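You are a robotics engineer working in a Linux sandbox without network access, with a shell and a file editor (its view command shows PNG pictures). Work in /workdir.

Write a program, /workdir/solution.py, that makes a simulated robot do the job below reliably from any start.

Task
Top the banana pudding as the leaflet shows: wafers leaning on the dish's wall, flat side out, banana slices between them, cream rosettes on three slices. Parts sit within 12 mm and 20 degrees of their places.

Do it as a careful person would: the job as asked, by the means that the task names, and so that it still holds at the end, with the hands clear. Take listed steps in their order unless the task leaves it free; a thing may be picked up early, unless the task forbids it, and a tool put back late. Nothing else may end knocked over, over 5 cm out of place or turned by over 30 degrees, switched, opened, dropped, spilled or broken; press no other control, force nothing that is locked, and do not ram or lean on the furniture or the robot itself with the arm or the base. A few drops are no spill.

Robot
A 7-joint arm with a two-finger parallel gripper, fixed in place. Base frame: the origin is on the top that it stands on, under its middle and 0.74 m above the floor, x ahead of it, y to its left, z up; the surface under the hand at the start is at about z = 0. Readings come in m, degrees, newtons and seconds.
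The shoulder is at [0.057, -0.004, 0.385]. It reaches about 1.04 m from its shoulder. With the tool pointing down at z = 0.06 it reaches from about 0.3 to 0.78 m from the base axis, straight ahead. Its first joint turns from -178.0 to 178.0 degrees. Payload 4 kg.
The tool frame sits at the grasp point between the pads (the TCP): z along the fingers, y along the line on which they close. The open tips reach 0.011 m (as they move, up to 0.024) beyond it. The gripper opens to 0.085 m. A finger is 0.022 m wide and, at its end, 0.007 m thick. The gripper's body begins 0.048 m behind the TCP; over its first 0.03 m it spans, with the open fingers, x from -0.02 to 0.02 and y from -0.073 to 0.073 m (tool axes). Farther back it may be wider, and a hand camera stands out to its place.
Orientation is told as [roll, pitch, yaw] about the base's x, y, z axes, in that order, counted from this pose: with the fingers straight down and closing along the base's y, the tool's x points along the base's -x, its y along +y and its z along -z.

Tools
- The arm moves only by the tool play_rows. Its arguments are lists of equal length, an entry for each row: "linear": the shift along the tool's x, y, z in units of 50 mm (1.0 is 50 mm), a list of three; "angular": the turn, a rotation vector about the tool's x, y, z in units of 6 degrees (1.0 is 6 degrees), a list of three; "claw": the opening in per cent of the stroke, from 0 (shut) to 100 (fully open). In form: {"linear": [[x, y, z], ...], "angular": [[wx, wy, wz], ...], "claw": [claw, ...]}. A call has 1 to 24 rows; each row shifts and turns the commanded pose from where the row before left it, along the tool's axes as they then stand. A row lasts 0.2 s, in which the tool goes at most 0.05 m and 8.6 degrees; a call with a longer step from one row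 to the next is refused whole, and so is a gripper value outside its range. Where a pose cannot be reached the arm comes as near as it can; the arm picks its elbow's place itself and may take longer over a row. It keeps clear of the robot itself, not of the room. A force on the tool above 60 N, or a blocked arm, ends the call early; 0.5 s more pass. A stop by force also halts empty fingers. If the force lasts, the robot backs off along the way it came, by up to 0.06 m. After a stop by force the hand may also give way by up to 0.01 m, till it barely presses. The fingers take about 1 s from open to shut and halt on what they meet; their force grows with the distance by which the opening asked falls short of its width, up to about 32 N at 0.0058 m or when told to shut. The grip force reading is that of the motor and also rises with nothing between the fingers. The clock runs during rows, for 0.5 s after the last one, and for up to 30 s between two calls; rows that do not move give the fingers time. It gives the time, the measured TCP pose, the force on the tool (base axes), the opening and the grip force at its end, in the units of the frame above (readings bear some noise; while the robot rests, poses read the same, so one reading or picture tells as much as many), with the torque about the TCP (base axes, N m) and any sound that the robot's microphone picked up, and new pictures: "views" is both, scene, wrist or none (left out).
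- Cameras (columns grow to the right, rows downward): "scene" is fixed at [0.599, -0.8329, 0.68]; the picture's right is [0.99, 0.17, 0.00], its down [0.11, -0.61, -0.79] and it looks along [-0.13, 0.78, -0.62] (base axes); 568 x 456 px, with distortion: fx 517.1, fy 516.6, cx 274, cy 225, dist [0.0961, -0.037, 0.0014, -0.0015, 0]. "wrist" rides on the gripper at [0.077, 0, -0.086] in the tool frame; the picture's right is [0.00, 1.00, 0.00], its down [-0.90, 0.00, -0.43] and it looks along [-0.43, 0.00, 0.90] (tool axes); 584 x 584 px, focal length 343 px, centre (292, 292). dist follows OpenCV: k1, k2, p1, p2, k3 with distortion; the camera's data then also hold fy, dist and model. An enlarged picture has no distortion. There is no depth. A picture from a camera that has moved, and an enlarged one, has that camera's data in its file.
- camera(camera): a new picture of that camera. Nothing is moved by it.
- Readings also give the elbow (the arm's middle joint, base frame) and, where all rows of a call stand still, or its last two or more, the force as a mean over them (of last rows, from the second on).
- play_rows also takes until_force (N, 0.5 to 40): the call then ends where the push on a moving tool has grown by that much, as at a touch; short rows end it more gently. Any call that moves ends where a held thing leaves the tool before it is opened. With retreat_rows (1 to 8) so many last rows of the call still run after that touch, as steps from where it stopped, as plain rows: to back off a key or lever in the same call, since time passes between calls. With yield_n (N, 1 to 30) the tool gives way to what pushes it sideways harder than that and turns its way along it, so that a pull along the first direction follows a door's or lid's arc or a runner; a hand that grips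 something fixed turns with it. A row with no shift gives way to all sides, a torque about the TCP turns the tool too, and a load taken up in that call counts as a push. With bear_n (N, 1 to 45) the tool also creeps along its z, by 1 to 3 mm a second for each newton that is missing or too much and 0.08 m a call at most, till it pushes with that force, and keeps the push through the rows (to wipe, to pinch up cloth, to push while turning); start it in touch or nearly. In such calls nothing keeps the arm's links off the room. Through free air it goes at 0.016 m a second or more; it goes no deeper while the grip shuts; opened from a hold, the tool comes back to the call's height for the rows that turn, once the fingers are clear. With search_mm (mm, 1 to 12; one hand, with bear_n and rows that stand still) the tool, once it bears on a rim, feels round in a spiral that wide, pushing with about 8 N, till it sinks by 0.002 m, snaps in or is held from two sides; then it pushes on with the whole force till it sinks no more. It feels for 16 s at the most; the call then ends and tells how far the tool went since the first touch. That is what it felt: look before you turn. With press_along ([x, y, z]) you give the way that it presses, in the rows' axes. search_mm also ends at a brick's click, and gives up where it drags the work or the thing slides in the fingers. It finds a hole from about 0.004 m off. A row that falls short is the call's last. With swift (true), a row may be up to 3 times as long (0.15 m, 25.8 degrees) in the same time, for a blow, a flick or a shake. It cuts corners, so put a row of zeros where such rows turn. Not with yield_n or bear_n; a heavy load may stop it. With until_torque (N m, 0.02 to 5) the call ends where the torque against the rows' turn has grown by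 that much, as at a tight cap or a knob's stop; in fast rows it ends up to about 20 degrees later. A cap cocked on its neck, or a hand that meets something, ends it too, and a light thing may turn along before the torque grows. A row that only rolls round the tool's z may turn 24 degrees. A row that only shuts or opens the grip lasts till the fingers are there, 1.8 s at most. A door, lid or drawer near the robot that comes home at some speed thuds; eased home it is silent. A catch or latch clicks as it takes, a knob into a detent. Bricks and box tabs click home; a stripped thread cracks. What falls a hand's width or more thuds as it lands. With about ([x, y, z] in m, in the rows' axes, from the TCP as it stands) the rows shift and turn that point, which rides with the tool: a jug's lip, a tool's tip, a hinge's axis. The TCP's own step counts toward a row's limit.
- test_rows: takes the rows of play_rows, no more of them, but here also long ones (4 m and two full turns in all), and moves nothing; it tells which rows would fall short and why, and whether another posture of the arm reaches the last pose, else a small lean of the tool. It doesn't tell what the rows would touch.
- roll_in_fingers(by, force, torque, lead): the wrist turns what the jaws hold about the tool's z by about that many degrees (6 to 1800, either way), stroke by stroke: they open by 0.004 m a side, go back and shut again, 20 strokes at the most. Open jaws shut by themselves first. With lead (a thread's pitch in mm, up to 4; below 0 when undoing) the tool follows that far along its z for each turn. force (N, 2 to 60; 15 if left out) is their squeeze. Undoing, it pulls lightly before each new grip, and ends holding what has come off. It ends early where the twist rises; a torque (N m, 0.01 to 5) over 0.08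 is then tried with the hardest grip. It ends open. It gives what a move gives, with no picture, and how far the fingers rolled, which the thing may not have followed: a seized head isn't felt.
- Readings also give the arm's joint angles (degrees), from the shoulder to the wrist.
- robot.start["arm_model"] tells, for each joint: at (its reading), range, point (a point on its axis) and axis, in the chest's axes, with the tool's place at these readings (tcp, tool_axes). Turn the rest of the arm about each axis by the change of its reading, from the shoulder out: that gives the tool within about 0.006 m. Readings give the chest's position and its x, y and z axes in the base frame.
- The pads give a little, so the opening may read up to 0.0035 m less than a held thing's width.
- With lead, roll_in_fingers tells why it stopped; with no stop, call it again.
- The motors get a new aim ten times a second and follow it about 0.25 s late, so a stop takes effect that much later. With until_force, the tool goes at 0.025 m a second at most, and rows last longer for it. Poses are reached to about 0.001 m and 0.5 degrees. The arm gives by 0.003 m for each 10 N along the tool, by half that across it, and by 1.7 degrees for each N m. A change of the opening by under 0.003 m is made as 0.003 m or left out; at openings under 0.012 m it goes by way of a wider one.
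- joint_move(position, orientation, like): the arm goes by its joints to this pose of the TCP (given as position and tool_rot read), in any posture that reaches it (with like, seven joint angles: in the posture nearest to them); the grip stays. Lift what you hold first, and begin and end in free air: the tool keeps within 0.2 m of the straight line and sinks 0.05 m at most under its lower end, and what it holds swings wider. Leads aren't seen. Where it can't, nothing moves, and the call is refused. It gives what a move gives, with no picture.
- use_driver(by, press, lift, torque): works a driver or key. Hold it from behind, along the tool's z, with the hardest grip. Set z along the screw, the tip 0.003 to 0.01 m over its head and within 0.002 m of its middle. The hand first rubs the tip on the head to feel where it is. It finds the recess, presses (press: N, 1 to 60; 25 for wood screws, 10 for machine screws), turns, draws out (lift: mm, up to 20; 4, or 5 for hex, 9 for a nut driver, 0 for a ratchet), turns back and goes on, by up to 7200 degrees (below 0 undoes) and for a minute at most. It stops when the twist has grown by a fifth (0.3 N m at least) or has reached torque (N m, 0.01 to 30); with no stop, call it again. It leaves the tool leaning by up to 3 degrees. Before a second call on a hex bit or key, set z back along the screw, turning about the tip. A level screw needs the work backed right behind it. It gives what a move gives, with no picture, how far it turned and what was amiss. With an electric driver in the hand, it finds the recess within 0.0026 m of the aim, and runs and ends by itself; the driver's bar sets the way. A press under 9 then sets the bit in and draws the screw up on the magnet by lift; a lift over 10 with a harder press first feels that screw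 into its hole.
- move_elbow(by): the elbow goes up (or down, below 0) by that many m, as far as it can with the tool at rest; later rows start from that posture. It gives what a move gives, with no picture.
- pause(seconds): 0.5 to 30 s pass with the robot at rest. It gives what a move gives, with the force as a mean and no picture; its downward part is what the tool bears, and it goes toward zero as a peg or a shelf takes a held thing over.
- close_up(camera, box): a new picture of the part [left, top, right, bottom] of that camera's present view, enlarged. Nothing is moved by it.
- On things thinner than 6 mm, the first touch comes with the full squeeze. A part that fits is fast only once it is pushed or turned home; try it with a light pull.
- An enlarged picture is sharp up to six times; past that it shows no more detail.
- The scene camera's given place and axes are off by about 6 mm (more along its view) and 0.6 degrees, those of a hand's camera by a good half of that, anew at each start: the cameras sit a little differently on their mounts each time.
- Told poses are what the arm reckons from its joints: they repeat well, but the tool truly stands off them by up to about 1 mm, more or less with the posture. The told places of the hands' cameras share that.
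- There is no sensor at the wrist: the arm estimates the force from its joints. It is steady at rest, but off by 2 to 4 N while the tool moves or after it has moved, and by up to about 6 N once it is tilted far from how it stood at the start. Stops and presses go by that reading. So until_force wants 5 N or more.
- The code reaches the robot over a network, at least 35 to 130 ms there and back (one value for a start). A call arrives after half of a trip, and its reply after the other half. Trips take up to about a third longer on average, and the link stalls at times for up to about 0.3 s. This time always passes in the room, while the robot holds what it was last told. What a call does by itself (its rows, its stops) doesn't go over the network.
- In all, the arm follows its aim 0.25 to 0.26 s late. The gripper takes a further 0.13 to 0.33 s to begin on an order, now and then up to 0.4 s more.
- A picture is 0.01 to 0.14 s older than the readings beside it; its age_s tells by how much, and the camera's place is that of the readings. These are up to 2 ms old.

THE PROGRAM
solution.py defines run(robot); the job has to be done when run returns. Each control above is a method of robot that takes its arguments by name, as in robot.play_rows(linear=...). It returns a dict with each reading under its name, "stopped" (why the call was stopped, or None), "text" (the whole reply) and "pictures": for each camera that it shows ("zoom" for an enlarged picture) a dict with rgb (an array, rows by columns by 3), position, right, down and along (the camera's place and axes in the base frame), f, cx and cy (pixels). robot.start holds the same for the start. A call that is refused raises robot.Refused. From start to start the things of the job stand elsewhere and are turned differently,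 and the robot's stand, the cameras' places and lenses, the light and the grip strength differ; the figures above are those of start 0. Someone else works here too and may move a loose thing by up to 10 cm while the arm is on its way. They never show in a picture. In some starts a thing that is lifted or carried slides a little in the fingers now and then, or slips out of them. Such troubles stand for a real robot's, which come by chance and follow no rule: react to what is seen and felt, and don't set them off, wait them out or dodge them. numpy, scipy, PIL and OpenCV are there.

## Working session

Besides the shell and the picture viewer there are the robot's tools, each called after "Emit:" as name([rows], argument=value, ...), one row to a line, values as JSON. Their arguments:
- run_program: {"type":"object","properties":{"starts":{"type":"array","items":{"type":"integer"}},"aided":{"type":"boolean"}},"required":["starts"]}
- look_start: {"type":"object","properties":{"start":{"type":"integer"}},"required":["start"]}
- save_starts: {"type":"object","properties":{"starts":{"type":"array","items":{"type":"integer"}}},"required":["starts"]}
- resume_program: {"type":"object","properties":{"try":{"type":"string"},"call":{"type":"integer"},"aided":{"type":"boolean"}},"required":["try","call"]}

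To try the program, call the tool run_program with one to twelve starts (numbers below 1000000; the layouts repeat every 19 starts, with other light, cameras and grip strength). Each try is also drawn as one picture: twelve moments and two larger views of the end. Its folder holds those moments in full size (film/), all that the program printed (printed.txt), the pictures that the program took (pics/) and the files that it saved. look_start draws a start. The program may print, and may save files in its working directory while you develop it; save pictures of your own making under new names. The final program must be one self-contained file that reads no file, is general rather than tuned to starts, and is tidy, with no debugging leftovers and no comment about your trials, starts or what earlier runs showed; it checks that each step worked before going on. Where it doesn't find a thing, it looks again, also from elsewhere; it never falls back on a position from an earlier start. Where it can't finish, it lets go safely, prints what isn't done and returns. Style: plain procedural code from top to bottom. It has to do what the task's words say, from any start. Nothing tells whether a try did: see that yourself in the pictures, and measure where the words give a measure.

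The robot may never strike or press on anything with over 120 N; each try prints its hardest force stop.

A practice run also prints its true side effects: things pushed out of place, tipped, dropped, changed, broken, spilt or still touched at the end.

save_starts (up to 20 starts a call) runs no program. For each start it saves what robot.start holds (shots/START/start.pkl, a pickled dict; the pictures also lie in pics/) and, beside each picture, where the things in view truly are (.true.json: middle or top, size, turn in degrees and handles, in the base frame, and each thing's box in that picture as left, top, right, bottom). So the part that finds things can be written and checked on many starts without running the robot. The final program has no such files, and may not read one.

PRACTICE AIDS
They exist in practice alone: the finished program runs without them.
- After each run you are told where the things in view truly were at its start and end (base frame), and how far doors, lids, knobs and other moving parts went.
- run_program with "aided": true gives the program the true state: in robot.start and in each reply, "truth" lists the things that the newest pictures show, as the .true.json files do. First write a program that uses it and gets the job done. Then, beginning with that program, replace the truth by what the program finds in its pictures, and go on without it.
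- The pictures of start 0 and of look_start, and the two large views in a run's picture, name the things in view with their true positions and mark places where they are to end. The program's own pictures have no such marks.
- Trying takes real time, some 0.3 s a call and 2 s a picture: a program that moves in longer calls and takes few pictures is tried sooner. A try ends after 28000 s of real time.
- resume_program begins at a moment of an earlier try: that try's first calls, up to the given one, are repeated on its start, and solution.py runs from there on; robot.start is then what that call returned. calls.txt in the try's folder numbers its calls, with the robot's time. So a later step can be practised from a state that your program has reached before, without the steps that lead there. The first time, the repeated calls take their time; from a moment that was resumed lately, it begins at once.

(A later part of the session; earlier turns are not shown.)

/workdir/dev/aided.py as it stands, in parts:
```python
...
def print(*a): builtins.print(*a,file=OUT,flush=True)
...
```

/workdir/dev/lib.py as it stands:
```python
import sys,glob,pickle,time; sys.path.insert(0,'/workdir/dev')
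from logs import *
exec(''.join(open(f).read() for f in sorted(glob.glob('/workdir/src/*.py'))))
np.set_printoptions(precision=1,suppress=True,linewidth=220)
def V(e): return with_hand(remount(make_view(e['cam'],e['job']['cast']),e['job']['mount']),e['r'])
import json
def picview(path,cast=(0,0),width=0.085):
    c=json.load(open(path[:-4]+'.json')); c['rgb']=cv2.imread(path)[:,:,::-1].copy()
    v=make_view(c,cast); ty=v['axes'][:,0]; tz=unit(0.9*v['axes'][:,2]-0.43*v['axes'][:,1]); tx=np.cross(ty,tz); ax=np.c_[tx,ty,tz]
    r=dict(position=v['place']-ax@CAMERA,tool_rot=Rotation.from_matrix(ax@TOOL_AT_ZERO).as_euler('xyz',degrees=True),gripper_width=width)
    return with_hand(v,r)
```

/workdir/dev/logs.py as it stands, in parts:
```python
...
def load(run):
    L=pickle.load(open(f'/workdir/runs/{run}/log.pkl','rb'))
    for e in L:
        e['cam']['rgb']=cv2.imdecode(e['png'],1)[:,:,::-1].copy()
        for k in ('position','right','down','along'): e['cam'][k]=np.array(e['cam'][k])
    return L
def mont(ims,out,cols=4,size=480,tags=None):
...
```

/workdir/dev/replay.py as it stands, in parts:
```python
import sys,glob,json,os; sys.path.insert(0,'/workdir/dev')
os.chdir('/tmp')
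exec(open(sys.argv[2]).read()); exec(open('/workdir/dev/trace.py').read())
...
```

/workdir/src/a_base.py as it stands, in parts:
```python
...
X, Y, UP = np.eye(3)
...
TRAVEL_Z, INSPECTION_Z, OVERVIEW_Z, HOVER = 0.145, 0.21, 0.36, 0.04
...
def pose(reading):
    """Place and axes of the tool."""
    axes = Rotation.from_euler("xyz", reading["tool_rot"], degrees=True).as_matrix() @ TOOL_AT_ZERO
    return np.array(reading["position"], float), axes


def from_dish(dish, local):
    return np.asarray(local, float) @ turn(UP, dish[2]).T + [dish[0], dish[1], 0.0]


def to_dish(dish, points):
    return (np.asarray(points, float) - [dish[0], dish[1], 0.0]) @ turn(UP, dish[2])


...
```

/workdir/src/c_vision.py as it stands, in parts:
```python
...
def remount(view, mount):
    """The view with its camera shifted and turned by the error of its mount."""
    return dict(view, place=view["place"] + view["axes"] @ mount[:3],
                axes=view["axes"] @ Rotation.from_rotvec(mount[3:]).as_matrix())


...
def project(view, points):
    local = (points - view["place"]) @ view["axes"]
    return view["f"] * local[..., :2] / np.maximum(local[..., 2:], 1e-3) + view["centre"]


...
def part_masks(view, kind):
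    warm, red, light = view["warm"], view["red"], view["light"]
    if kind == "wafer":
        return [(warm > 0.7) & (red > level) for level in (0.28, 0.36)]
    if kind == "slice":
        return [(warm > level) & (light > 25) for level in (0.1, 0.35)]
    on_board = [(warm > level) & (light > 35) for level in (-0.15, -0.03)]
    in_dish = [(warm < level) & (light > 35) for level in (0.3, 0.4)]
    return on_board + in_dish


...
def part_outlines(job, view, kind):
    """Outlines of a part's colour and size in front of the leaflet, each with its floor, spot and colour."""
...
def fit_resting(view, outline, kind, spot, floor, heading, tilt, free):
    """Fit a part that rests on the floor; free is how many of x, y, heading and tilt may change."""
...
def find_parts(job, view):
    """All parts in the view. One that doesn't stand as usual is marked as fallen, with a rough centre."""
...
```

```bash
cd /workdir && cp solution.py tmp/final_a.py && for s in 1004 1001; do echo == $s; timeout 250 python3 dev/replay.py 035_start$s /workdir/tmp/final_a.py 2>&1 | tail -4; grep -v "grip_force\|still_held\|approach_dish" /tmp/out.txt | cut -c1-190 | head -22; done; python3 - <<'E'
import cv2,glob,numpy as np
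P=sorted(glob.glob('/workdir/runs/035_start1004/pics/*wrist.png'))
a=cv2.resize(cv2.imread(P[-1])[70:380,150:440],None,fx=2,fy=2,interpolation=cv2.INTER_CUBIC)
b=cv2.resize(cv2.imread('/workdir/runs/035_start1004/pics/023_wrist.png'),(620,620))
cv2.imwrite('/workdir/tmp/c1004.png',np.hstack([a,b]))
E
```

```text
== 1004
The pudding is topped.
   1.0 go_overhead: [0, 0, 0, 0, 0, 0, 0]
   5.0 find_dish: [532.5 -76.4 -45.1]
  17.0 calibrate: [534.  -75.1 -44.9] mount [-2.1 -1.9  4.5  2.4  1.4 -4. ] cast [23.2 12.7]
  20.0 inspect_dish: 0 filled; []; missing []
  26.0 see_again: wafer[-253.    52.9   34.6] ax[ -0. 100.   0.] m1.13 -> wafer[-253.9   49.7   34.6] ax[  -0. -100.    0.] m0.59 
  30.0 close_in: ('wafer', 0.05, 1) [-253.9   50.1   65.1] h0 t0 l0
  53.0 set_down: True [50.  79.8 93.6] h0 t-0 l27
  53.0 inspect_dish: 1 filled; wafer[48.5 64.7 64. ] ax[  0. -88.  47.] m0.22; missing []
  67.0 see_again: wafer[-328.4   49.2   34.6] ax[  -0. -100.    0.] m0.46 -> wafer[-329.    49.8   34.6] ax[  -0. -100.    0.] m0.67 
  71.0 close_in: ('wafer', 0.0, 1) [-329.    50.2   65.1] h0 t0 l0
  86.0 set_down: True [-0.1 79.7 93.6] h0 t-0 l27
  86.0 inspect_dish: 2 filled; wafer[-1. 65. 64.] ax[ -0. -88.  48.] m0.26; missing []
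 100.0 see_again: wafer[-180.4  -48.3   34.6] ax[ -0. 100.   0.] m0.44 -> wafer[-179.2  -49.5   34.6] ax[ -0. 100.   0.] m0.34 
 104.0 close_in: ('wafer', -0.05, 1) [-179.2  -49.9   65.1] h-0 t0 l-0
 120.0 set_down: True [-49.8  79.7  93.6] h-180 t1 l-27
 120.0 inspect_dish: 3 filled; wafer[-49.   64.6  64.1] ax[ -3. -88.  47.] m0.24; missing []
 137.0 see_again: wafer[-254.6  -48.3   34.6] ax[  0. 100.   0.] m0.43 -> wafer[-254.5  -49.3   34.6] ax[ -0. 100.   0.] m0.37 
 142.0 close_in: ('wafer', 0.05, -1) [-249.2  -49.7   64.6] h0 t-10 l-0
 166.0 set_down: True [ 49.9 -79.   93.6] h0 t0 l-27
 166.0 inspect_dish: 4 filled; wafer[ 49.9 -65.   64. ] ax[ 6. 87. 49.] m0.32; missing []
 181.0 see_again: wafer[-328.7  -48.5   34.6] ax[ -0. 100.   0.] m0.43 -> wafer[-329.7  -49.1   34.6] ax[  0. 100.   0.] m0.36 
 186.0 close_in: ('wafer', 0.0, -1) [-319.2  -49.5   63.3] h-0 t-20 l-0
== 1001
The pudding is topped.
   1.0 go_overhead: [0, 0, 0, 0, 0, 0, 0]
   5.0 find_dish: [536.9 -75.4 -45.3]
  17.0 calibrate: [534.4 -74.1 -44.8] mount [ 0.3  3.4  1.8  4.4  4.2 -9. ] cast [-6.3 -2.5]
  19.0 inspect_dish: 0 filled; []; missing []
  25.0 see_again: wafer[-254.1   53.6   34.6] ax[  0. 100.   0.] m0.53 -> wafer[-254.6   50.2   34.6] ax[   0. -100.    0.] m0.43 
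  30.0 close_in: ('wafer', 0.05, 1) [-254.6   50.6   65.1] h-0 t0 l0
  50.0 set_down: True [49.8 79.9 93.6] h0 t-0 l27
  50.0 inspect_dish: 1 filled; wafer[49.9 64.3 64. ] ax[ -0. -88.  47.] m0.19; missing []
  64.0 see_again: wafer[-179.3   49.9   34.6] ax[  -0. -100.    0.] m0.63 -> wafer[-179.4   49.7   34.6] ax[   0. -100.    0.] m0.39 
  68.0 close_in: ('wafer', 0.0, 1) [-179.4   50.1   65.1] h0 t0 l0
  89.0 set_down: True [-0.7 79.8 93.6] h0 t-0 l27
  89.0 inspect_dish: 2 filled; wafer[-2.2 64.5 63.8] ax[ -1. -86.  51.] m0.28; missing []
 102.0 see_again: wafer[-329.1   50.2   34.6] ax[  -0. -100.    0.] m0.30 -> wafer[-329.4   50.3   34.6] ax[   0. -100.    0.] m0.42 
 107.0 close_in: ('wafer', -0.05, 1) [-329.4   50.7   65.1] h0 t0 l0
 127.0 set_down: True [-50.3  79.4  93.6] h-0 t-0 l27
 127.0 inspect_dish: 3 filled; wafer[-51.2  64.9  64.1] ax[ -3. -89.  46.] m0.24; missing []
 140.0 see_again: wafer[-180.5  -48.    34.6] ax[ -0. 100.   0.] m0.54 -> wafer[-179.5  -49.4   34.6] ax[  0. 100.   0.] m0.39 
 144.0 close_in: ('wafer', 0.05, -1) [-179.5  -49.8   65.1] h0 t0 l-0
 158.0 set_down: True [ 49.8 -78.8  93.6] h0 t0 l-27
 158.0 inspect_dish: 4 filled; wafer[ 49.4 -64.3  64.1] ax[ 5. 88. 47.] m0.30; missing []
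 170.0 see_again: wafer[-254.6  -52.3   34.6] ax[   0. -100.    0.] m0.52 -> wafer[-255.   -48.4   34.6] ax[  0. 100.   0.] m0.36 
 176.0 see_again: wafer[-255.   -48.4   34.6] ax[  0. 100.   0.] m0.36 -> wafer[-254.6  -49.1   34.6] ax[  0. 100.   0.] m0.35 
```

View /workdir/tmp/c1004.png

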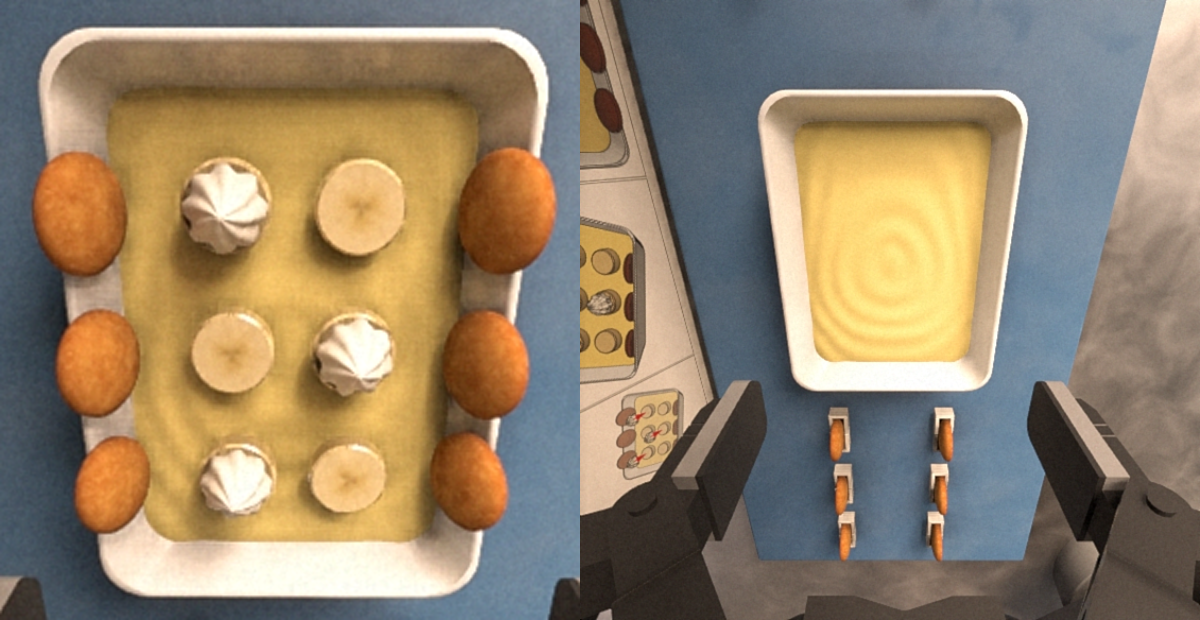

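```bash
cd /workdir && cat > tmp/margin.py <<'E'
import sys; sys.path.insert(0,'/workdir/dev')
from lib import *
from multiprocessing import Pool
def one(d):
    out=[]
    try: L=load(os.path.basename(d))
    except Exception as e: return out
    for e in L:
        if 'see_again' not in e['tag'] or e['job']['bench'] is None or 'cast' not in e['job'] or np.ndim(e['job']['cast'])!=1: continue
        job=dict(e['job']); here,ax=pose(e['r']); tip=here+0.0305*ax[:,2]-HOVER*UP
        u,v,z=to_dish(job['bench'],tip)
        if u>-0.15 or abs(abs(v)-0.05)>0.008: continue
        view=V(e); R=[]
        for outline,floor,spot,colour in part_outlines(job,view,'wafer'):
            if np.linalg.norm((spot-tip)[:2])>0.02: continue
            right=job['bench'][2]-90*np.sign(v)
            m=[fit_resting(view,outline,'wafer',spot,floor,right+f,90,2)['misfit'] for f in (0,180)]
            R.append(m)
        if R: out.append((os.path.basename(d),e['tag'].split()[0],round(u,2),round(v,2),*np.min(R,axis=0)))
        else: out.append((os.path.basename(d),e['tag'].split()[0],round(u,2),round(v,2),np.nan,np.nan))
    return out
import os
if __name__=='__main__':
    D=[d for r in ('024','025','031','032','033','034') for d in sorted(glob.glob('/workdir/runs/%s_*'%r))]
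    with Pool(4) as p: O=sum(p.map(one,D),[])
    print(len(O),'unseen',sum(np.isnan(o[4]) for o in O))
    O=[o for o in O if not np.isnan(o[4])]; O.sort(key=lambda o:o[5]-o[4])
    print('margin pct',np.round(np.percentile([o[5]-o[4] for o in O],[0,1,5,25,50,95]),2).tolist())
    for o in O[:12]: print(o[:2],float(o[2]),float(o[3]),'%.2f %.2f'%o[4:])
E
cat dev/logs.py | head -20; python3 tmp/margin.py
cat > tmp/miss.py <<'E'
import sys; sys.path.insert(0,'/workdir/dev')
from lib import *
dish=np.array([0.534,-0.0751,-44.9]); job=dict(dish=dish,bench=dish); mount=np.array([-2.1,-1.9,4.5,2.4,1.4,-4.])/1000
for n in ('020','023','064','097'):
    f=glob.glob('/workdir/runs/035_start1004/pics/%s_wrist.png'%n)
    if not f: continue
    v=remount(picview(f[0],(0.232,0.127)),mount)
    print(n,[(np.round(1000*to_dish(dish,p['centre'])[:2]).tolist(),round(p['misfit'],2)) for p in find_parts(job,v) if p['kind']=='wafer'])
E
python3 tmp/miss.py
```

```text
import pickle,cv2,numpy as np,glob
def load(run):
    L=pickle.load(open(f'/workdir/runs/{run}/log.pkl','rb'))
    for e in L:
        e['cam']['rgb']=cv2.imdecode(e['png'],1)[:,:,::-1].copy()
        for k in ('position','right','down','along'): e['cam'][k]=np.array(e['cam'][k])
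    return L
def mont(ims,out,cols=4,size=480,tags=None):
    g=[]
    for i,im in enumerate(ims):
        if im.ndim==2: im=cv2.cvtColor(np.clip(im,0,255).astype(np.uint8),cv2.COLOR_GRAY2RGB)
        h,w=im.shape[:2]; k=size/max(h,w); im=cv2.resize(im,(int(w*k),int(h*k)),interpolation=cv2.INTER_AREA if k<1 else cv2.INTER_CUBIC)
        c=np.zeros((size,size,3),np.uint8); c[:im.shape[0],:im.shape[1]]=im[:,:,::-1]
        if tags: cv2.putText(c,str(tags[i]),(4,14),0,0.45,(0,255,255),1)
        g.append(c)
    while len(g)%cols: g.append(g[0]*0)
    cv2.imwrite(out,np.vstack([np.hstack(g[i:i+cols]) for i in range(0,len(g),cols)]))
248 unseen 0
margin pct [0.28, 0.39, 0.64, 0.76, 0.81, 0.93]
('031_start106', '34') -0.18 0.05 0.85 1.13
('033_start309', '31') -0.18 0.05 0.81 1.17
('031_start165', '74') -0.26 0.05 0.68 1.04
('033_start309', '70') -0.26 0.05 0.57 0.99
('025_start106', '33') -0.18 0.05 0.71 1.15
('031_start165', '35') -0.18 0.05 0.62 1.07
('031_start136', '32') -0.18 0.05 0.49 1.02
('032_start136', '34') -0.18 0.05 0.48 1.04
('031_start125', '102') -0.33 0.05 0.47 1.03
('033_start301', '33') -0.18 0.05 0.40 0.97
('031_start125', '65') -0.25 0.05 0.50 1.07
('032_start136', '109') -0.33 0.05 0.42 1.00
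020 []
023 [([-179.0, 49.0], np.float64(0.66)), ([-179.0, -49.0], np.float64(1.01))]
064 [([49.0, 65.0], np.float64(0.22)), ([-179.0, 49.0], np.float64(0.63)), ([-179.0, -49.0], np.float64(1.05))]
097 [([48.0, 65.0], np.float64(0.22)), ([-1.0, 65.0], np.float64(0.26)), ([-179.0, 50.0], np.float64(0.62)), ([-179.0, -49.0], np.float64(1.24))]
```

```bash
cd /workdir && cat > tmp/miss.py <<'E'
import sys; sys.path.insert(0,'/workdir/dev')
from lib import *
dish=np.array([0.534,-0.0751,-44.9]); job=dict(dish=dish,bench=dish); mount=np.array([-2.1,-1.9,4.5,2.4,1.4,-4.])/1000
v=remount(picview('/workdir/runs/035_start1004/pics/026_wrist.png',(0.232,0.127)),mount)
print([(np.round(1000*to_dish(dish,p['centre'])[:2]).tolist(),round(float(p['misfit']),2)) for p in find_parts(job,v) if p['kind']=='wafer'])
c,r=project(v,from_dish(dish,[-0.215,0.05,0.035])).astype(int); w=np.s_[r-75:r+75,c-75:c+75]
M=part_masks(v,'wafer')
mont([v['rgb'][w].astype(np.uint8),255*M[0][w],255*M[1][w],400*v['red'][w]],'/workdir/tmp/m.png',4,320)
E
python3 tmp/miss.py; grep -v "grip_force\|still_held\|approach_dish" /tmp/out.txt | cut -c1-170 | grep -n "None\|False\|missing \[(" | head; timeout 250 python3 dev/replay.py 035_start1004 /workdir/tmp/final_a.py >/dev/null 2>&1; grep -v "grip_force\|still_held\|approach_dish" /tmp/out.txt | cut -c1-170 | sed -n 23,30p; awk '{t=$2; if (p!="" && t-p>9) print prev, "->", $0; p=t; prev=$0}' runs/035_start1001/calls.txt | head; ls runs/035_start1001/pics/*.png | wc -l
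```

```text
[([-181.0, -49.0], 0.37), ([-329.0, -48.0], 0.39), ([-328.0, 49.0], 0.49), ([-254.0, -52.0], 0.5), ([-253.0, 53.0], 1.13), ([-178.0, 53.0], 1.44)]
64: 627.0 shows_between_fingers: False
66: 653.0 inspect_dish: 14 filled; None; missing [('rosette', 0.05, 1)]
 201.0 set_down: True [  5.1 -79.   93.2] h0 t-9 l-27
 201.0 inspect_dish: 5 filled; wafer[ -1.  -64.5  64. ] ax[ 3. 88. 47.] m0.31; missing []
 218.0 see_again: wafer[-177.9   50.    34.6] ax[  -0. -100.    0.] m1.01 -> wafer[-178.9   49.5   34.6] ax[  -0. -100.    0.] m0.49 
 222.0 close_in: ('wafer', -0.05, -1) [-178.9   49.9   65.1] h0 t0 l0
 236.0 set_down: True [-50.1 -79.3  93.6] h-180 t-0 l27
 236.0 inspect_dish: 6 filled; wafer[-47.  -64.3  64.1] ax[ 1. 89. 45.] m0.34; missing []
 252.0 see_again: slice[179.7 -25.5  21.5] ax[  0.   0. 100.] m0.39 -> slice[179.5 -25.4  21.5] ax[  0.   0. 100.] m0.27 
 256.0 close_in: ('slice', -0.05, 1) [179.5 -25.4  41.3] h0 t0 l0
79
```

View /workdir/tmp/m.png

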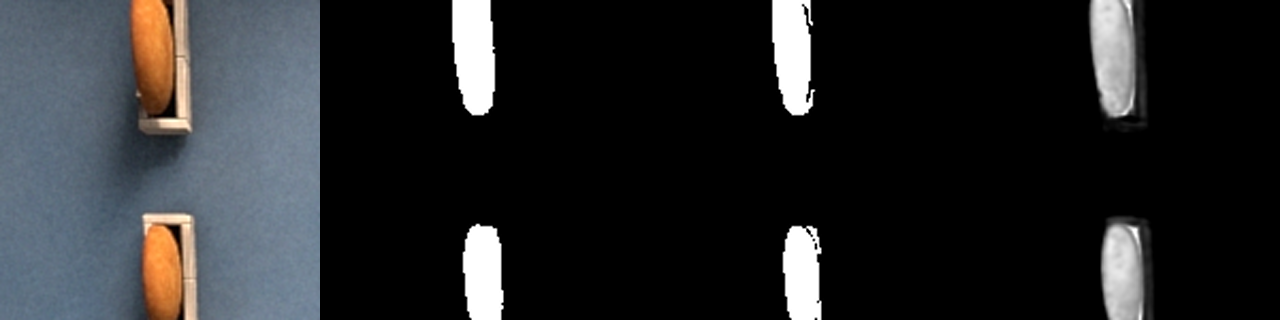

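```bash
cd /workdir && cp src/c_vision.py tmp/c_vision_a.py && sed -i 's/for level in (0.28, 0.36)\]/for level in (0.28, 0.36, 0.42)]/' src/c_vision.py && python3 tmp/miss.py && python3 tmp/margin.py | head -8 && python3 dev/score.py 024 025 031 032 2>&1 | grep wafer; cp src/c_vision.py tmp/c_vision_b.py; cp tmp/c_vision_a.py src/c_vision.py; echo "-- two levels"; python3 dev/score.py 024 025 031 032 2>&1 | grep wafer; sed -n 1,60p dev/score.py
```

```text
[([-181.0, -49.0], 0.37), ([-329.0, -48.0], 0.39), ([-328.0, 49.0], 0.49), ([-254.0, -52.0], 0.5), ([-253.0, 53.0], 1.13), ([-178.0, 53.0], 1.44)]
248 unseen 0
margin pct [0.28, 0.39, 0.64, 0.75, 0.8, 0.91]
('031_start106', '34') -0.18 0.05 0.85 1.13
('033_start309', '31') -0.18 0.05 0.81 1.17
('031_start165', '74') -0.26 0.05 0.68 1.04
('033_start309', '70') -0.26 0.05 0.57 0.99
('025_start106', '33') -0.18 0.05 0.71 1.15
('031_start165', '35') -0.18 0.05 0.62 1.07
insp wafer {'ok': 1746, 'ghostFD': 8, 'ghostF': 1} err [0.7 1.8 2.1] misfit [0.23, 0.46]
near wafer {'ghost': 36, 'ok': 67, 'ghostF': 13} err [0.8 2.3 2.7] misfit [0.32, 0.73]
search wafer {'ok': 427} err [1.3 3.6 4.4] misfit [0.4, 0.83]
-- two levels
insp wafer {'ok': 1746} err [0.7 1.8 2.1] misfit [0.26, 0.58]
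near wafer {'ok': 67, 'ghost': 19, 'ghostF': 21} err [0.8 2.3 2.7] misfit [0.32, 0.73]
search wafer {'ok': 427} err [1.3 3.6 4.4] misfit [0.4, 0.83]
import sys,os; sys.path.insert(0,'/workdir/dev')
from lib import *
from multiprocessing import Pool
from collections import Counter
def one(n):
    L=load(n); b=L[-1]['job']['bench']; out=[]
    if b is None: return out
    cast=colour_cast(with_hand(make_view(L[1]['cam']),L[1]['r']),b)
    for i,e in enumerate(L):
        if not e['truth'] or e['job']['bench'] is None or not any(k in e['tag'] for k in('inspec','see_again','look_at_spot')): continue
        job=dict(e['job'],cast=cast,filled={},laid=set()); v=V(dict(e,job=job)); P=find_parts(job,v); typ='insp' if 'inspec' in e['tag'] else 'near' if 'see_again' in e['tag'] else 'search'
        T=[dict(t,kind=t['name'].split()[-1],centre=np.array(t['centre'])) for t in e['truth'] if t['name'].split()[-1] in SHAPES]
        for t in T:
            c=t['centre']; ind=c[2]>0.045
            if ind!=(typ=='insp') or c[2]>0.08: continue
            if t['kind']=='slice' and any(o['kind']=='rosette' and np.linalg.norm(o['centre']-c)<0.03 for o in T): continue
            if not in_sight(v,project(v,c+body('wafer',0,X)*[1,1,0.8])).all() or not in_sight(v,project(v,c+1.1*body(t['kind'],0,UP))).all() or angle_between(c-v['place'],-UP)>(50 if ind else 28): continue
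            m=[p for p in P if p['kind']==t['kind'] and np.linalg.norm(p['centre']-c)<0.012]
            out.append((typ,t['kind'],'miss' if not m else 'fallen' if m[0]['fallen'] else 'ok',1000*np.linalg.norm((m[0]['centre']-c)[:2]) if m else 0,m[0]['misfit'] if m else 0,n,i))
        for p in P:
            if not any(t['kind']==p['kind'] and np.linalg.norm(p['centre']-t['centre'])<0.014 for t in T):
                out.append((typ,p['kind'],'ghost'+('F' if p['fallen'] else '')+('D' if p['floor']>=PUDDING_Z else ''),0,p['misfit'],n,i,np.round(1000*to_dish(b,p['centre'])).tolist()))
    return out
if __name__=='__main__':
    N=[os.path.basename(d) for r in sys.argv[1:] for d in sorted(glob.glob('/workdir/runs/%s_start*'%r)) if os.path.exists(d+'/log.pkl') and '025_start106' not in d]
    with Pool(os.cpu_count()) as p: R=sum(p.map(one,N),[])
    pickle.dump(R,open('/tmp/score.pkl','wb'))
    for typ in('insp','near','search'):
        for k in SHAPES:
            S=[r for r in R if r[:2]==(typ,k)]; ok=[r for r in S if r[2]=='ok']
            print(typ,k,dict(Counter(r[2] for r in S)),'err',np.percentile([r[3] for r in ok],[50,99,100]),'misfit',np.round(np.percentile([r[4] for r in ok],[50,99]),2).tolist())
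```

```bash
cd /workdir && timeout 250 python3 dev/replay.py 035_start1001 /workdir/tmp/final_a.py 2>&1 | tail -3; grep -v "grip_force\|approach_dish" /tmp/out.txt | cut -c1-170 | tail -16; ls runs/035_start1001/pics/*.png | tail -12 | xargs -n1 basename | tr '\n' ' '; python3 - <<'E'
import sys; sys.path.insert(0,'/workdir/dev')
from logs import *
P=sorted(glob.glob('/workdir/runs/035_start1001/pics/*wrist.png'))[-10:]
mont([cv2.imread(p)[:,:,::-1] for p in P],'/workdir/tmp/m2.png',5,280,[p.split('/')[-1] for p in P])
E
```

```text
The pudding is topped.
 597.0 close_in: ('rosette', 0.0, -1) [246.3  68.2  42.8] h0 t10 l0
 597.0 still_held: True 3.00
 611.0 still_held: True 3.00
 611.0 set_down: True [ -2.5 -22.1  86.3] h-5 t10 l0
 611.0 inspect_dish: 14 filled; rosette[  2.  -22.1  69. ] ax[  0.   0. 100.] m0.25; missing []
 622.0 see_again: rosette[319.9  68.9  28. ] ax[  0.   0. 100.] m0.41 -> rosette[320.1  67.7  28. ] ax[  0.   0. 100.] m0.34 
 627.0 close_in: ('rosette', 0.05, 1) [316.8  67.7  43.6] h0 t20 l0
 627.0 shows_between_fingers: False
 627.0 squeeze: FAILED
 653.0 inspect_dish: 14 filled; None; missing [('rosette', 0.05, 1)]
 658.0 see_again: rosette[248.6  40.3  28. ] ax[  0.   0. 100.] m0.55 -> rosette[249.   39.3  28. ] ax[  0.   0. 100.] m0.32 
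 662.0 close_in: ('rosette', 0.05, 1) [244.8  39.4  42.8] h0 t10 l0
 662.0 still_held: True 3.00
 677.0 still_held: True 3.00
 677.0 set_down: True [47.1 21.  86.3] h-5 t10 l0
 677.0 inspect_dish: 15 filled; rosette[51.7 21.2 69. ] ax[  0.   0. 100.] m0.48; missing []
611_wrist.png 620_wrist.png 622_wrist.png 627_wrist.png 645_wrist.png 651_wrist.png 653_wrist.png 655_wrist.png 658_wrist.png 662_wrist.png 677_wrist.png 686_wrist.png 
```

View /workdir/tmp/m2.png

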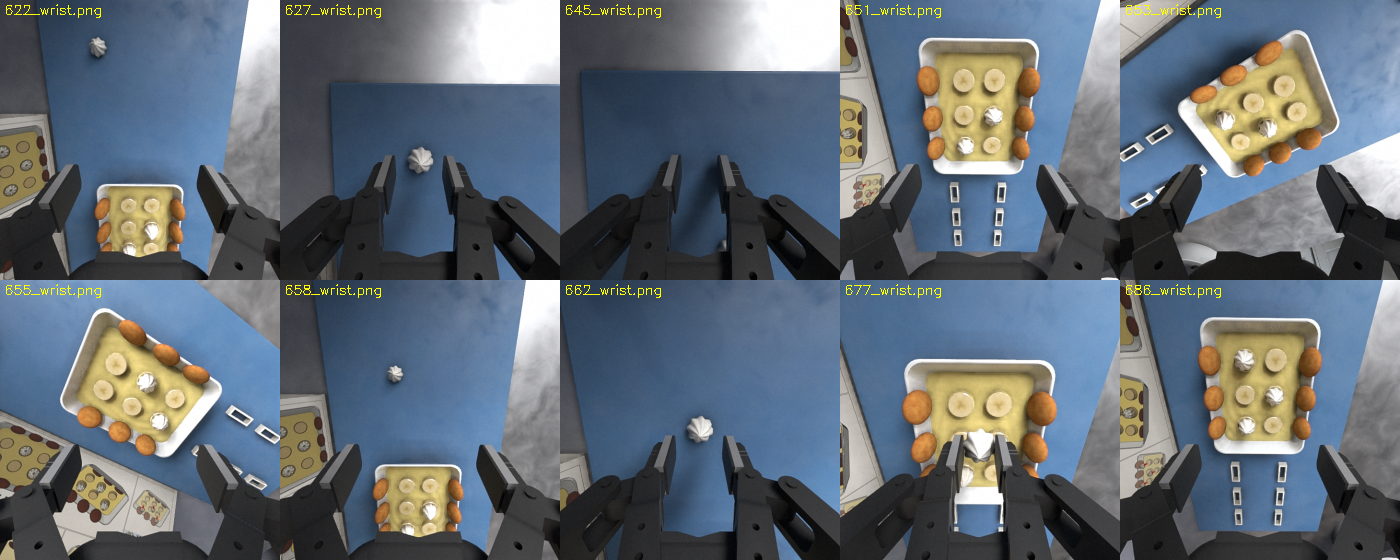

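```bash
cd /workdir && md5sum solution.py && cat src/*.py | md5sum
```

```text
e81bba15952575b048dc3793411d706d  solution.py
e81bba15952575b048dc3793411d706d  -
```

Emit:
run_program(starts=[1012,1013,1014,1015,1016,1017,1018])

```text
start 1012: the program ran to its end; ended at 653 s after 579 calls; force stops 0; side effects: none; picture: runs/036_start1012/film.png
truly, at the start (base frame, m): large wafer middle [0.336, 0.194, 0.034], turned -45.0 degrees; thick banana slice middle [0.585, -0.252, 0.022], turned 81.0 degrees; large wafer middle [0.389, 0.141, 0.034], turned -45.0 degrees; thick banana slice middle [0.64, -0.322, 0.022], turned 10.0 degrees; large wafer middle [0.442, 0.088, 0.034], turned -45.0 degrees; thick banana slice middle [0.702, -0.385, 0.022], turned 16.0 degrees; large wafer middle [0.265, 0.124, 0.034], turned -45.0 degrees; thick banana slice middle [0.643, -0.219, 0.022], turned 120.0 degrees; large wafer middle [0.318, 0.071, 0.034], turned -45.0 degrees; thick banana slice middle [0.693, -0.269, 0.022], turned 175.0 degrees; large wafer middle [0.371, 0.018, 0.034], turned -45.0 degrees; thick banana slice middle [0.742, -0.318, 0.022], turned -130.0 degrees; frozen cream rosette middle [0.711, -0.152, 0.028], turned -45.0 degrees; frozen cream rosette middle [0.76, -0.202, 0.028], turned -45.0 degrees; frozen cream rosette middle [0.81, -0.251, 0.028], turned -45.0 degrees; pudding dish middle [0.534, -0.074, 0.041], turned -45.0 degrees
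truly, at the end (base frame, m): large wafer middle [0.544, 0.007, 0.065], turned -45.0 degrees; thick banana slice middle [0.52, -0.089, 0.052], turned 127.0 degrees; large wafer middle [0.579, -0.028, 0.065], turned -45.0 degrees; thick banana slice middle [0.585, -0.095, 0.052], turned -36.0 degrees; large wafer middle [0.614, -0.064, 0.064], turned -45.0 degrees; thick banana slice middle [0.555, -0.125, 0.052], turned 62.0 degrees; large wafer middle [0.454, -0.086, 0.065], turned -49.0 degrees; thick banana slice middle [0.515, -0.023, 0.052], turned 74.0 degrees; large wafer middle [0.488, -0.12, 0.065], turned -49.0 degrees; thick banana slice middle [0.483, -0.054, 0.052], turned 125.0 degrees; large wafer middle [0.523, -0.155, 0.065], turned -45.0 degrees; thick banana slice middle [0.55, -0.059, 0.052], turned -175.0 degrees; frozen cream rosette middle [0.517, -0.024, 0.069], turned -53.0 degrees; frozen cream rosette middle [0.521, -0.089, 0.069], turned -50.0 degrees; frozen cream rosette middle [0.585, -0.094, 0.069], turned -40.0 degrees; pudding dish middle [0.534, -0.074, 0.041], turned -45.0 degrees
The pudding is topped.

start 1013: the program ran to its end; ended at 629 s after 530 calls; force stops 0; side effects: none; picture: runs/036_start1013/film.png
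truly, at the start (base frame, m): large wafer middle [0.336, 0.194, 0.034], turned -45.0 degrees; thick banana slice middle [0.59, -0.272, 0.022], turned -45.0 degrees; large wafer middle [0.389, 0.141, 0.034], turned -45.0 degrees; thick banana slice middle [0.642, -0.303, 0.022], turned -78.0 degrees; large wafer middle [0.442, 0.088, 0.034], turned -45.0 degrees; thick banana slice middle [0.689, -0.371, 0.022], turned 65.0 degrees; large wafer middle [0.265, 0.124, 0.034], turned -45.0 degrees; thick banana slice middle [0.646, -0.196, 0.022], turned -25.0 degrees; large wafer middle [0.318, 0.071, 0.034], turned -45.0 degrees; thick banana slice middle [0.693, -0.269, 0.022], turned 175.0 degrees; large wafer middle [0.371, 0.018, 0.034], turned -45.0 degrees; thick banana slice middle [0.742, -0.318, 0.022], turned -130.0 degrees; frozen cream rosette middle [0.711, -0.152, 0.028], turned -45.0 degrees; frozen cream rosette middle [0.76, -0.202, 0.028], turned -45.0 degrees; frozen cream rosette middle [0.81, -0.251, 0.028], turned -45.0 degrees; pudding leaflet middle [0.726, 0.118, 0.133], turned -45.0 degrees
truly, at the end (base frame, m): large wafer middle [0.543, 0.008, 0.065], turned -45.0 degrees; thick banana slice middle [0.518, -0.09, 0.052], turned 0.0 degrees; large wafer middle [0.578, -0.028, 0.065], turned -45.0 degrees; thick banana slice middle [0.585, -0.095, 0.052], turned -123.0 degrees; large wafer middle [0.614, -0.064, 0.065], turned -45.0 degrees; thick banana slice middle [0.553, -0.125, 0.052], turned 115.0 degrees; large wafer middle [0.453, -0.084, 0.065], turned -49.0 degrees; thick banana slice middle [0.513, -0.024, 0.052], turned -70.0 degrees; large wafer middle [0.488, -0.12, 0.065], turned -49.0 degrees; thick banana slice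 middle [0.483, -0.055, 0.052], turned -140.0 degrees; large wafer middle [0.524, -0.155, 0.065], turned -45.0 degrees; thick banana slice middle [0.549, -0.059, 0.052], turned -175.0 degrees; frozen cream rosette middle [0.513, -0.025, 0.069], turned -45.0 degrees; frozen cream rosette middle [0.518, -0.09, 0.069], turned -50.0 degrees; frozen cream rosette middle [0.585, -0.096, 0.069], turned -40.0 degrees; pudding dish middle [0.534, -0.074, 0.041], turned -45.0 degrees
The pudding is topped.

start 1014: the program ran to its end; ended at 697 s after 585 calls; force stops 0; side effects: none; picture: runs/036_start1014/film.png
truly, at the start (base frame, m): large wafer middle [0.15, 0.325, 0.034], turned 0.0 degrees; thick banana slice middle [0.66, 0.175, 0.022], turned 0.0 degrees; large wafer middle [0.225, 0.325, 0.034], turned 0.0 degrees; thick banana slice middle [0.73, 0.175, 0.022], turned 55.0 degrees; large wafer middle [0.3, 0.325, 0.034], turned 0.0 degrees; thick banana slice middle [0.8, 0.175, 0.022], turned 110.0 degrees; large wafer middle [0.15, 0.225, 0.034], turned 0.0 degrees; thick banana slice middle [0.66, 0.25, 0.022], turned 165.0 degrees; large wafer middle [0.225, 0.225, 0.034], turned 0.0 degrees; thick banana slice middle [0.73, 0.25, 0.022], turned -140.0 degrees; large wafer middle [0.3, 0.225, 0.034], turned 0.0 degrees; thick banana slice middle [0.8, 0.25, 0.022], turned -85.0 degrees; frozen cream rosette middle [0.66, 0.345, 0.028], turned 0.0 degrees; frozen cream rosette middle [0.717, 0.344, 0.028], turned 63.0 degrees; frozen cream rosette middle [0.814, 0.348, 0.028], turned 101.0 degrees; pudding dish middle [0.48, 0.275, 0.041], turned 0.0 degrees
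truly, at the end (base frame, m): large wafer middle [0.43, 0.339, 0.065], turned 0.0 degrees; thick banana slice middle [0.48, 0.253, 0.052], turned 45.0 degrees; large wafer middle [0.479, 0.339, 0.065], turned 0.0 degrees; thick banana slice middle [0.53, 0.296, 0.052], turned 9.0 degrees; large wafer middle [0.529, 0.339, 0.065], turned 0.0 degrees; thick banana slice middle [0.531, 0.252, 0.052], turned 55.0 degrees; large wafer middle [0.431, 0.21, 0.065], turned -4.0 degrees; thick banana slice middle [0.431, 0.298, 0.052], turned -150.0 degrees; large wafer middle [0.48, 0.21, 0.065], turned -4.0 degrees; thick banana slice middle [0.43, 0.253, 0.052], turned 170.0 degrees; large wafer middle [0.53, 0.21, 0.065], turned 0.0 degrees; thick banana slice middle [0.481, 0.297, 0.052], turned -130.0 degrees; frozen cream rosette middle [0.425, 0.298, 0.069], turned 45.0 degrees; frozen cream rosette middle [0.481, 0.254, 0.069], turned 54.0 degrees; frozen cream rosette middle [0.531, 0.297, 0.069], turned 92.0 degrees; pudding dish middle [0.48, 0.275, 0.041], turned 0.0 degrees
The pudding is topped.

start 1015: the program ran to its end; ended at 622 s after 545 calls; force stops 0; side effects: none; picture: runs/036_start1015/film.png
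truly, at the start (base frame, m): large wafer middle [0.371, 0.159, 0.034], turned -45.0 degrees; thick banana slice middle [0.626, -0.308, 0.022], turned -45.0 degrees; large wafer middle [0.424, 0.106, 0.034], turned -45.0 degrees; thick banana slice middle [0.675, -0.357, 0.022], turned 10.0 degrees; large wafer middle [0.477, 0.053, 0.034], turned -45.0 degrees; thick banana slice middle [0.725, -0.407, 0.022], turned 65.0 degrees; large wafer middle [0.301, 0.088, 0.034], turned -45.0 degrees; thick banana slice middle [0.67, -0.274, 0.022], turned -133.0 degrees; large wafer middle [0.354, 0.035, 0.034], turned -45.0 degrees; thick banana slice middle [0.728, -0.304, 0.022], turned 175.0 degrees; large wafer middle [0.407, -0.018, 0.034], turned -45.0 degrees; thick banana slice middle [0.778, -0.354, 0.022], turned -130.0 degrees; frozen cream rosette middle [0.754, -0.193, 0.028], turned -57.0 degrees; frozen cream rosette middle [0.786, -0.23, 0.028], turned 126.0 degrees; frozen cream rosette middle [0.854, -0.305, 0.028], turned 139.0 degrees
truly, at the end (base frame, m): large wafer middle [0.58, -0.029, 0.065], turned -45.0 degrees; thick banana slice middle [0.553, -0.126, 0.052], turned -95.0 degrees; large wafer middle [0.614, -0.063, 0.065], turned -45.0 degrees; thick banana slice middle [0.62, -0.13, 0.052], turned 54.0 degrees; large wafer middle [0.65, -0.099, 0.064], turned -45.0 degrees; thick banana slice middle [0.588, -0.161, 0.052], turned 10.0 degrees; large wafer middle [0.489, -0.121, 0.065], turned -48.0 degrees; thick banana slice middle [0.518, -0.088, 0.052], turned -88.0 degrees; large wafer middle [0.524, -0.155, 0.065], turned -45.0 degrees; thick banana slice middle [0.55, -0.058, 0.052], turned -140.0 degrees; large wafer middle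 [0.559, -0.19, 0.065], turned -45.0 degrees; thick banana slice middle [0.584, -0.095, 0.052], turned 180.0 degrees; frozen cream rosette middle [0.551, -0.059, 0.069], turned -65.0 degrees; frozen cream rosette middle [0.552, -0.126, 0.069], turned 130.0 degrees; frozen cream rosette middle [0.619, -0.13, 0.069], turned 116.0 degrees; pudding dish middle [0.569, -0.11, 0.041], turned -45.0 degrees
The pudding is topped.

start 1016: the program ran to its end; ended at 692 s after 576 calls; force stops 0; side effects: none; picture: runs/036_start1016/film.png
truly, at the start (base frame, m): large wafer middle [0.05, 0.375, 0.034], turned 0.0 degrees; thick banana slice middle [0.56, 0.225, 0.022], turned 0.0 degrees; large wafer middle [0.125, 0.375, 0.034], turned 0.0 degrees; thick banana slice middle [0.63, 0.225, 0.022], turned 55.0 degrees; large wafer middle [0.2, 0.375, 0.034], turned 0.0 degrees; thick banana slice middle [0.7, 0.225, 0.022], turned 110.0 degrees; large wafer middle [0.05, 0.275, 0.034], turned 0.0 degrees; thick banana slice middle [0.548, 0.302, 0.022], turned 33.0 degrees; large wafer middle [0.125, 0.275, 0.034], turned 0.0 degrees; thick banana slice middle [0.63, 0.3, 0.022], turned -140.0 degrees; large wafer middle [0.2, 0.275, 0.034], turned 0.0 degrees; thick banana slice middle [0.7, 0.3, 0.022], turned -85.0 degrees; frozen cream rosette middle [0.546, 0.396, 0.028], turned -3.0 degrees; frozen cream rosette middle [0.63, 0.395, 0.028], turned 0.0 degrees; frozen cream rosette middle [0.7, 0.395, 0.028], turned 0.0 degrees; pudding leaflet middle [0.38, 0.597, 0.133], turned 0.0 degrees
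truly, at the end (base frame, m): large wafer middle [0.33, 0.389, 0.065], turned 0.0 degrees; thick banana slice middle [0.38, 0.304, 0.052], turned 45.0 degrees; large wafer middle [0.379, 0.389, 0.065], turned 0.0 degrees; thick banana slice middle [0.431, 0.347, 0.052], turned 9.0 degrees; large wafer middle [0.43, 0.389, 0.065], turned 0.0 degrees; thick banana slice middle [0.43, 0.303, 0.052], turned 155.0 degrees; large wafer middle [0.328, 0.26, 0.065], turned 4.0 degrees; thick banana slice middle [0.331, 0.348, 0.052], turned 77.0 degrees; large wafer middle [0.378, 0.26, 0.065], turned 0.0 degrees; thick banana slice middle [0.331, 0.304, 0.052], turned -95.0 degrees; large wafer middle [0.43, 0.26, 0.065], turned 0.0 degrees; thick banana slice middle [0.38, 0.348, 0.052], turned -45.0 degrees; frozen cream rosette middle [0.332, 0.348, 0.069], turned -70.0 degrees; frozen cream rosette middle [0.381, 0.305, 0.069], turned 0.0 degrees; frozen cream rosette middle [0.43, 0.346, 0.069], turned -5.0 degrees; pudding dish middle [0.38, 0.325, 0.041], turned 0.0 degrees
The pudding is topped.

start 1017: the program ran to its end; ended at 675 s after 548 calls; force stops 0; side effects: none; picture: runs/036_start1017/film.png
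truly, at the start (base frame, m): large wafer middle [0.15, 0.325, 0.034], turned 0.0 degrees; thick banana slice middle [0.66, 0.175, 0.022], turned 0.0 degrees; large wafer middle [0.225, 0.325, 0.034], turned 0.0 degrees; thick banana slice middle [0.73, 0.175, 0.022], turned 55.0 degrees; large wafer middle [0.3, 0.325, 0.034], turned 0.0 degrees; thick banana slice middle [0.814, 0.172, 0.022], turned -33.0 degrees; large wafer middle [0.15, 0.225, 0.034], turned 0.0 degrees; thick banana slice middle [0.66, 0.25, 0.022], turned 165.0 degrees; large wafer middle [0.225, 0.225, 0.034], turned 0.0 degrees; thick banana slice middle [0.73, 0.25, 0.022], turned -140.0 degrees; large wafer middle [0.3, 0.225, 0.034], turned 0.0 degrees; thick banana slice middle [0.82, 0.26, 0.022], turned 126.0 degrees; frozen cream rosette middle [0.66, 0.345, 0.028], turned 0.0 degrees; frozen cream rosette middle [0.73, 0.345, 0.028], turned 0.0 degrees; frozen cream rosette middle [0.8, 0.345, 0.028], turned 0.0 degrees; pudding dish middle [0.48, 0.275, 0.041], turned 0.0 degrees
truly, at the end (base frame, m): large wafer middle [0.43, 0.339, 0.065], turned 0.0 degrees; thick banana slice middle [0.48, 0.254, 0.052], turned 45.0 degrees; large wafer middle [0.48, 0.339, 0.065], turned 0.0 degrees; thick banana slice middle [0.53, 0.296, 0.052], turned 9.0 degrees; large wafer middle [0.53, 0.339, 0.065], turned 0.0 degrees; thick banana slice middle [0.531, 0.252, 0.052], turned -87.0 degrees; large wafer middle [0.43, 0.21, 0.065], turned -5.0 degrees; thick banana slice middle [0.431, 0.297, 0.052], turned -150.0 degrees; large wafer middle [0.478, 0.21, 0.065], turned 0.0 degrees; thick banana slice middle [0.431, 0.253, 0.052], turned -95.0 degrees; large wafer middle [0.53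, 0.21, 0.065], turned 0.0 degrees; thick banana slice middle [0.481, 0.298, 0.052], turned 155.0 degrees; frozen cream rosette middle [0.432, 0.297, 0.069], turned 0.0 degrees; frozen cream rosette middle [0.481, 0.254, 0.069], turned -25.0 degrees; frozen cream rosette middle [0.531, 0.295, 0.069], turned -10.0 degrees; pudding dish middle [0.48, 0.275, 0.041], turned 0.0 degrees
The pudding is topped.

start 1018: the program ran to its end; ended at 617 s after 493 calls; force stops 0; side effects: none; picture: runs/036_start1018/film.png
truly, at the start (base frame, m): large wafer middle [0.336, 0.194, 0.034], turned -45.0 degrees; thick banana slice middle [0.59, -0.272, 0.022], turned -45.0 degrees; large wafer middle [0.389, 0.141, 0.034], turned -45.0 degrees; thick banana slice middle [0.64, -0.322, 0.022], turned 10.0 degrees; large wafer middle [0.442, 0.088, 0.034], turned -45.0 degrees; thick banana slice middle [0.689, -0.371, 0.022], turned 65.0 degrees; large wafer middle [0.265, 0.124, 0.034], turned -45.0 degrees; thick banana slice middle [0.643, -0.219, 0.022], turned 120.0 degrees; large wafer middle [0.318, 0.071, 0.034], turned -45.0 degrees; thick banana slice middle [0.693, -0.269, 0.022], turned 175.0 degrees; large wafer middle [0.371, 0.018, 0.034], turned -45.0 degrees; thick banana slice middle [0.733, -0.32, 0.022], turned 60.0 degrees; frozen cream rosette middle [0.711, -0.152, 0.028], turned -45.0 degrees; frozen cream rosette middle [0.76, -0.202, 0.028], turned -45.0 degrees; frozen cream rosette middle [0.81, -0.251, 0.028], turned -45.0 degrees; pudding dish middle [0.534, -0.074, 0.041], turned -45.0 degrees
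truly, at the end (base frame, m): large wafer middle [0.544, 0.007, 0.065], turned -45.0 degrees; thick banana slice middle [0.519, -0.091, 0.052], turned 5.0 degrees; large wafer middle [0.579, -0.028, 0.065], turned -45.0 degrees; thick banana slice middle [0.585, -0.094, 0.052], turned -36.0 degrees; large wafer middle [0.615, -0.064, 0.065], turned -45.0 degrees; thick banana slice middle [0.555, -0.126, 0.052], turned 114.0 degrees; large wafer middle [0.453, -0.085, 0.065], turned -49.0 degrees; thick banana slice middle [0.514, -0.023, 0.052], turned 75.0 degrees; large wafer middle [0.488, -0.12, 0.065], turned -49.0 degrees; thick banana slice middle [0.483, -0.055, 0.052], turned -140.0 degrees; large wafer middle [0.523, -0.154, 0.065], turned -45.0 degrees; thick banana slice middle [0.55, -0.059, 0.052], turned 105.0 degrees; frozen cream rosette middle [0.514, -0.024, 0.069], turned -44.0 degrees; frozen cream rosette middle [0.52, -0.094, 0.069], turned -50.0 degrees; frozen cream rosette middle [0.582, -0.095, 0.069], turned -41.0 degrees; pudding dish middle [0.534, -0.074, 0.041], turned -45.0 degrees
The pudding is topped.
```

```bash
cd /workdir && sed "s#os.chdir('/tmp')#os.makedirs('/tmp/rp_'+sys.argv[1],exist_ok=True); os.chdir('/tmp/rp_'+sys.argv[1])#" dev/replay.py > tmp/replay2.py && ls -d runs/035_* runs/036_* | xargs -n1 basename | xargs -P4 -I{} sh -c 'timeout 200 python3 tmp/replay2.py {} /workdir/tmp/final_a.py > /tmp/rp_{}.txt 2>&1'; for r in $(ls -d runs/035_* runs/036_* | xargs -n1 basename); do echo "$r div=$(grep -c diverged /tmp/rp_$r.txt) placed=$(grep -c 'set_down: True' /tmp/rp_$r/out.txt) $(tail -1 /tmp/rp_$r.txt | cut -c1-40)"; grep -E -A3 "> None|squeeze: FAILED|still_held: False" /tmp/rp_$r/out.txt | grep -E "None|FAILED|False|see_again"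 | cut -c1-150; done; md5sum solution.py
```

```text
035_start1000 div=0 placed=15 The pudding is topped.
 471.0 see_again: rosette[179.6  70.   28. ] ax[  0.   0. 100.] m0.44 -> None 
 471.0 close_in: ('rosette', -0.05, 1) None
 481.0 inspect_dish: 12 filled; None; missing [('rosette', -0.05, 1)]
 485.0 see_again: rosette[214.5  33.3  28. ] ax[  0.   0. 100.] m0.24 -> rosette[214.5  33.3  28. ] ax[  0.   0. 100.] m0.36 
035_start1001 div=0 placed=15 The pudding is topped.
 627.0 squeeze: FAILED
 653.0 inspect_dish: 14 filled; None; missing [('rosette', 0.05, 1)]
 658.0 see_again: rosette[248.6  40.3  28. ] ax[  0.   0. 100.] m0.55 -> rosette[249.   39.3  28. ] ax[  0.   0. 100.] m0.32 
035_start1002 div=9 placed=8 diverged at 353_wrist.png 0.2183
035_start1003 div=0 placed=15 The pudding is topped.
035_start1004 div=0 placed=15 The pudding is topped.
035_start1005 div=0 placed=15 The pudding is topped.
035_start1006 div=0 placed=15 The pudding is topped.
035_start1007 div=0 placed=15 The pudding is topped.
 478.0 see_again: rosette[180.3  69.6  28. ] ax[  0.   0. 100.] m0.44 -> None 
 478.0 close_in: ('rosette', -0.05, 1) None
 488.0 inspect_dish: 12 filled; None; missing [('rosette', -0.05, 1)]
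 493.0 see_again: rosette[250.3  69.6  28. ] ax[  0.   0. 100.] m0.44 -> rosette[250.7  69.4  28. ] ax[  0.   0. 100.] m0.29 
035_start1008 div=9 placed=8 diverged at 353_wrist.png 0.5938
035_start1009 div=0 placed=15 The pudding is topped.
035_start1010 div=0 placed=15 The pudding is topped.
035_start1011 div=0 placed=15 The pudding is topped.
036_start1012 div=8 placed=8 Not done: the rosette at +50 mm in the f
036_start1013 div=0 placed=15 The pudding is topped.
036_start1014 div=0 placed=16 The pudding is topped.
036_start1015 div=0 placed=15 The pudding is topped.
036_start1016 div=8 placed=8 Not done: the rosette at +50 mm in the f
036_start1017 div=0 placed=15 The pudding is topped.
036_start1018 div=0 placed=15 The pudding is topped.
e81bba15952575b048dc3793411d706d  solution.py
```

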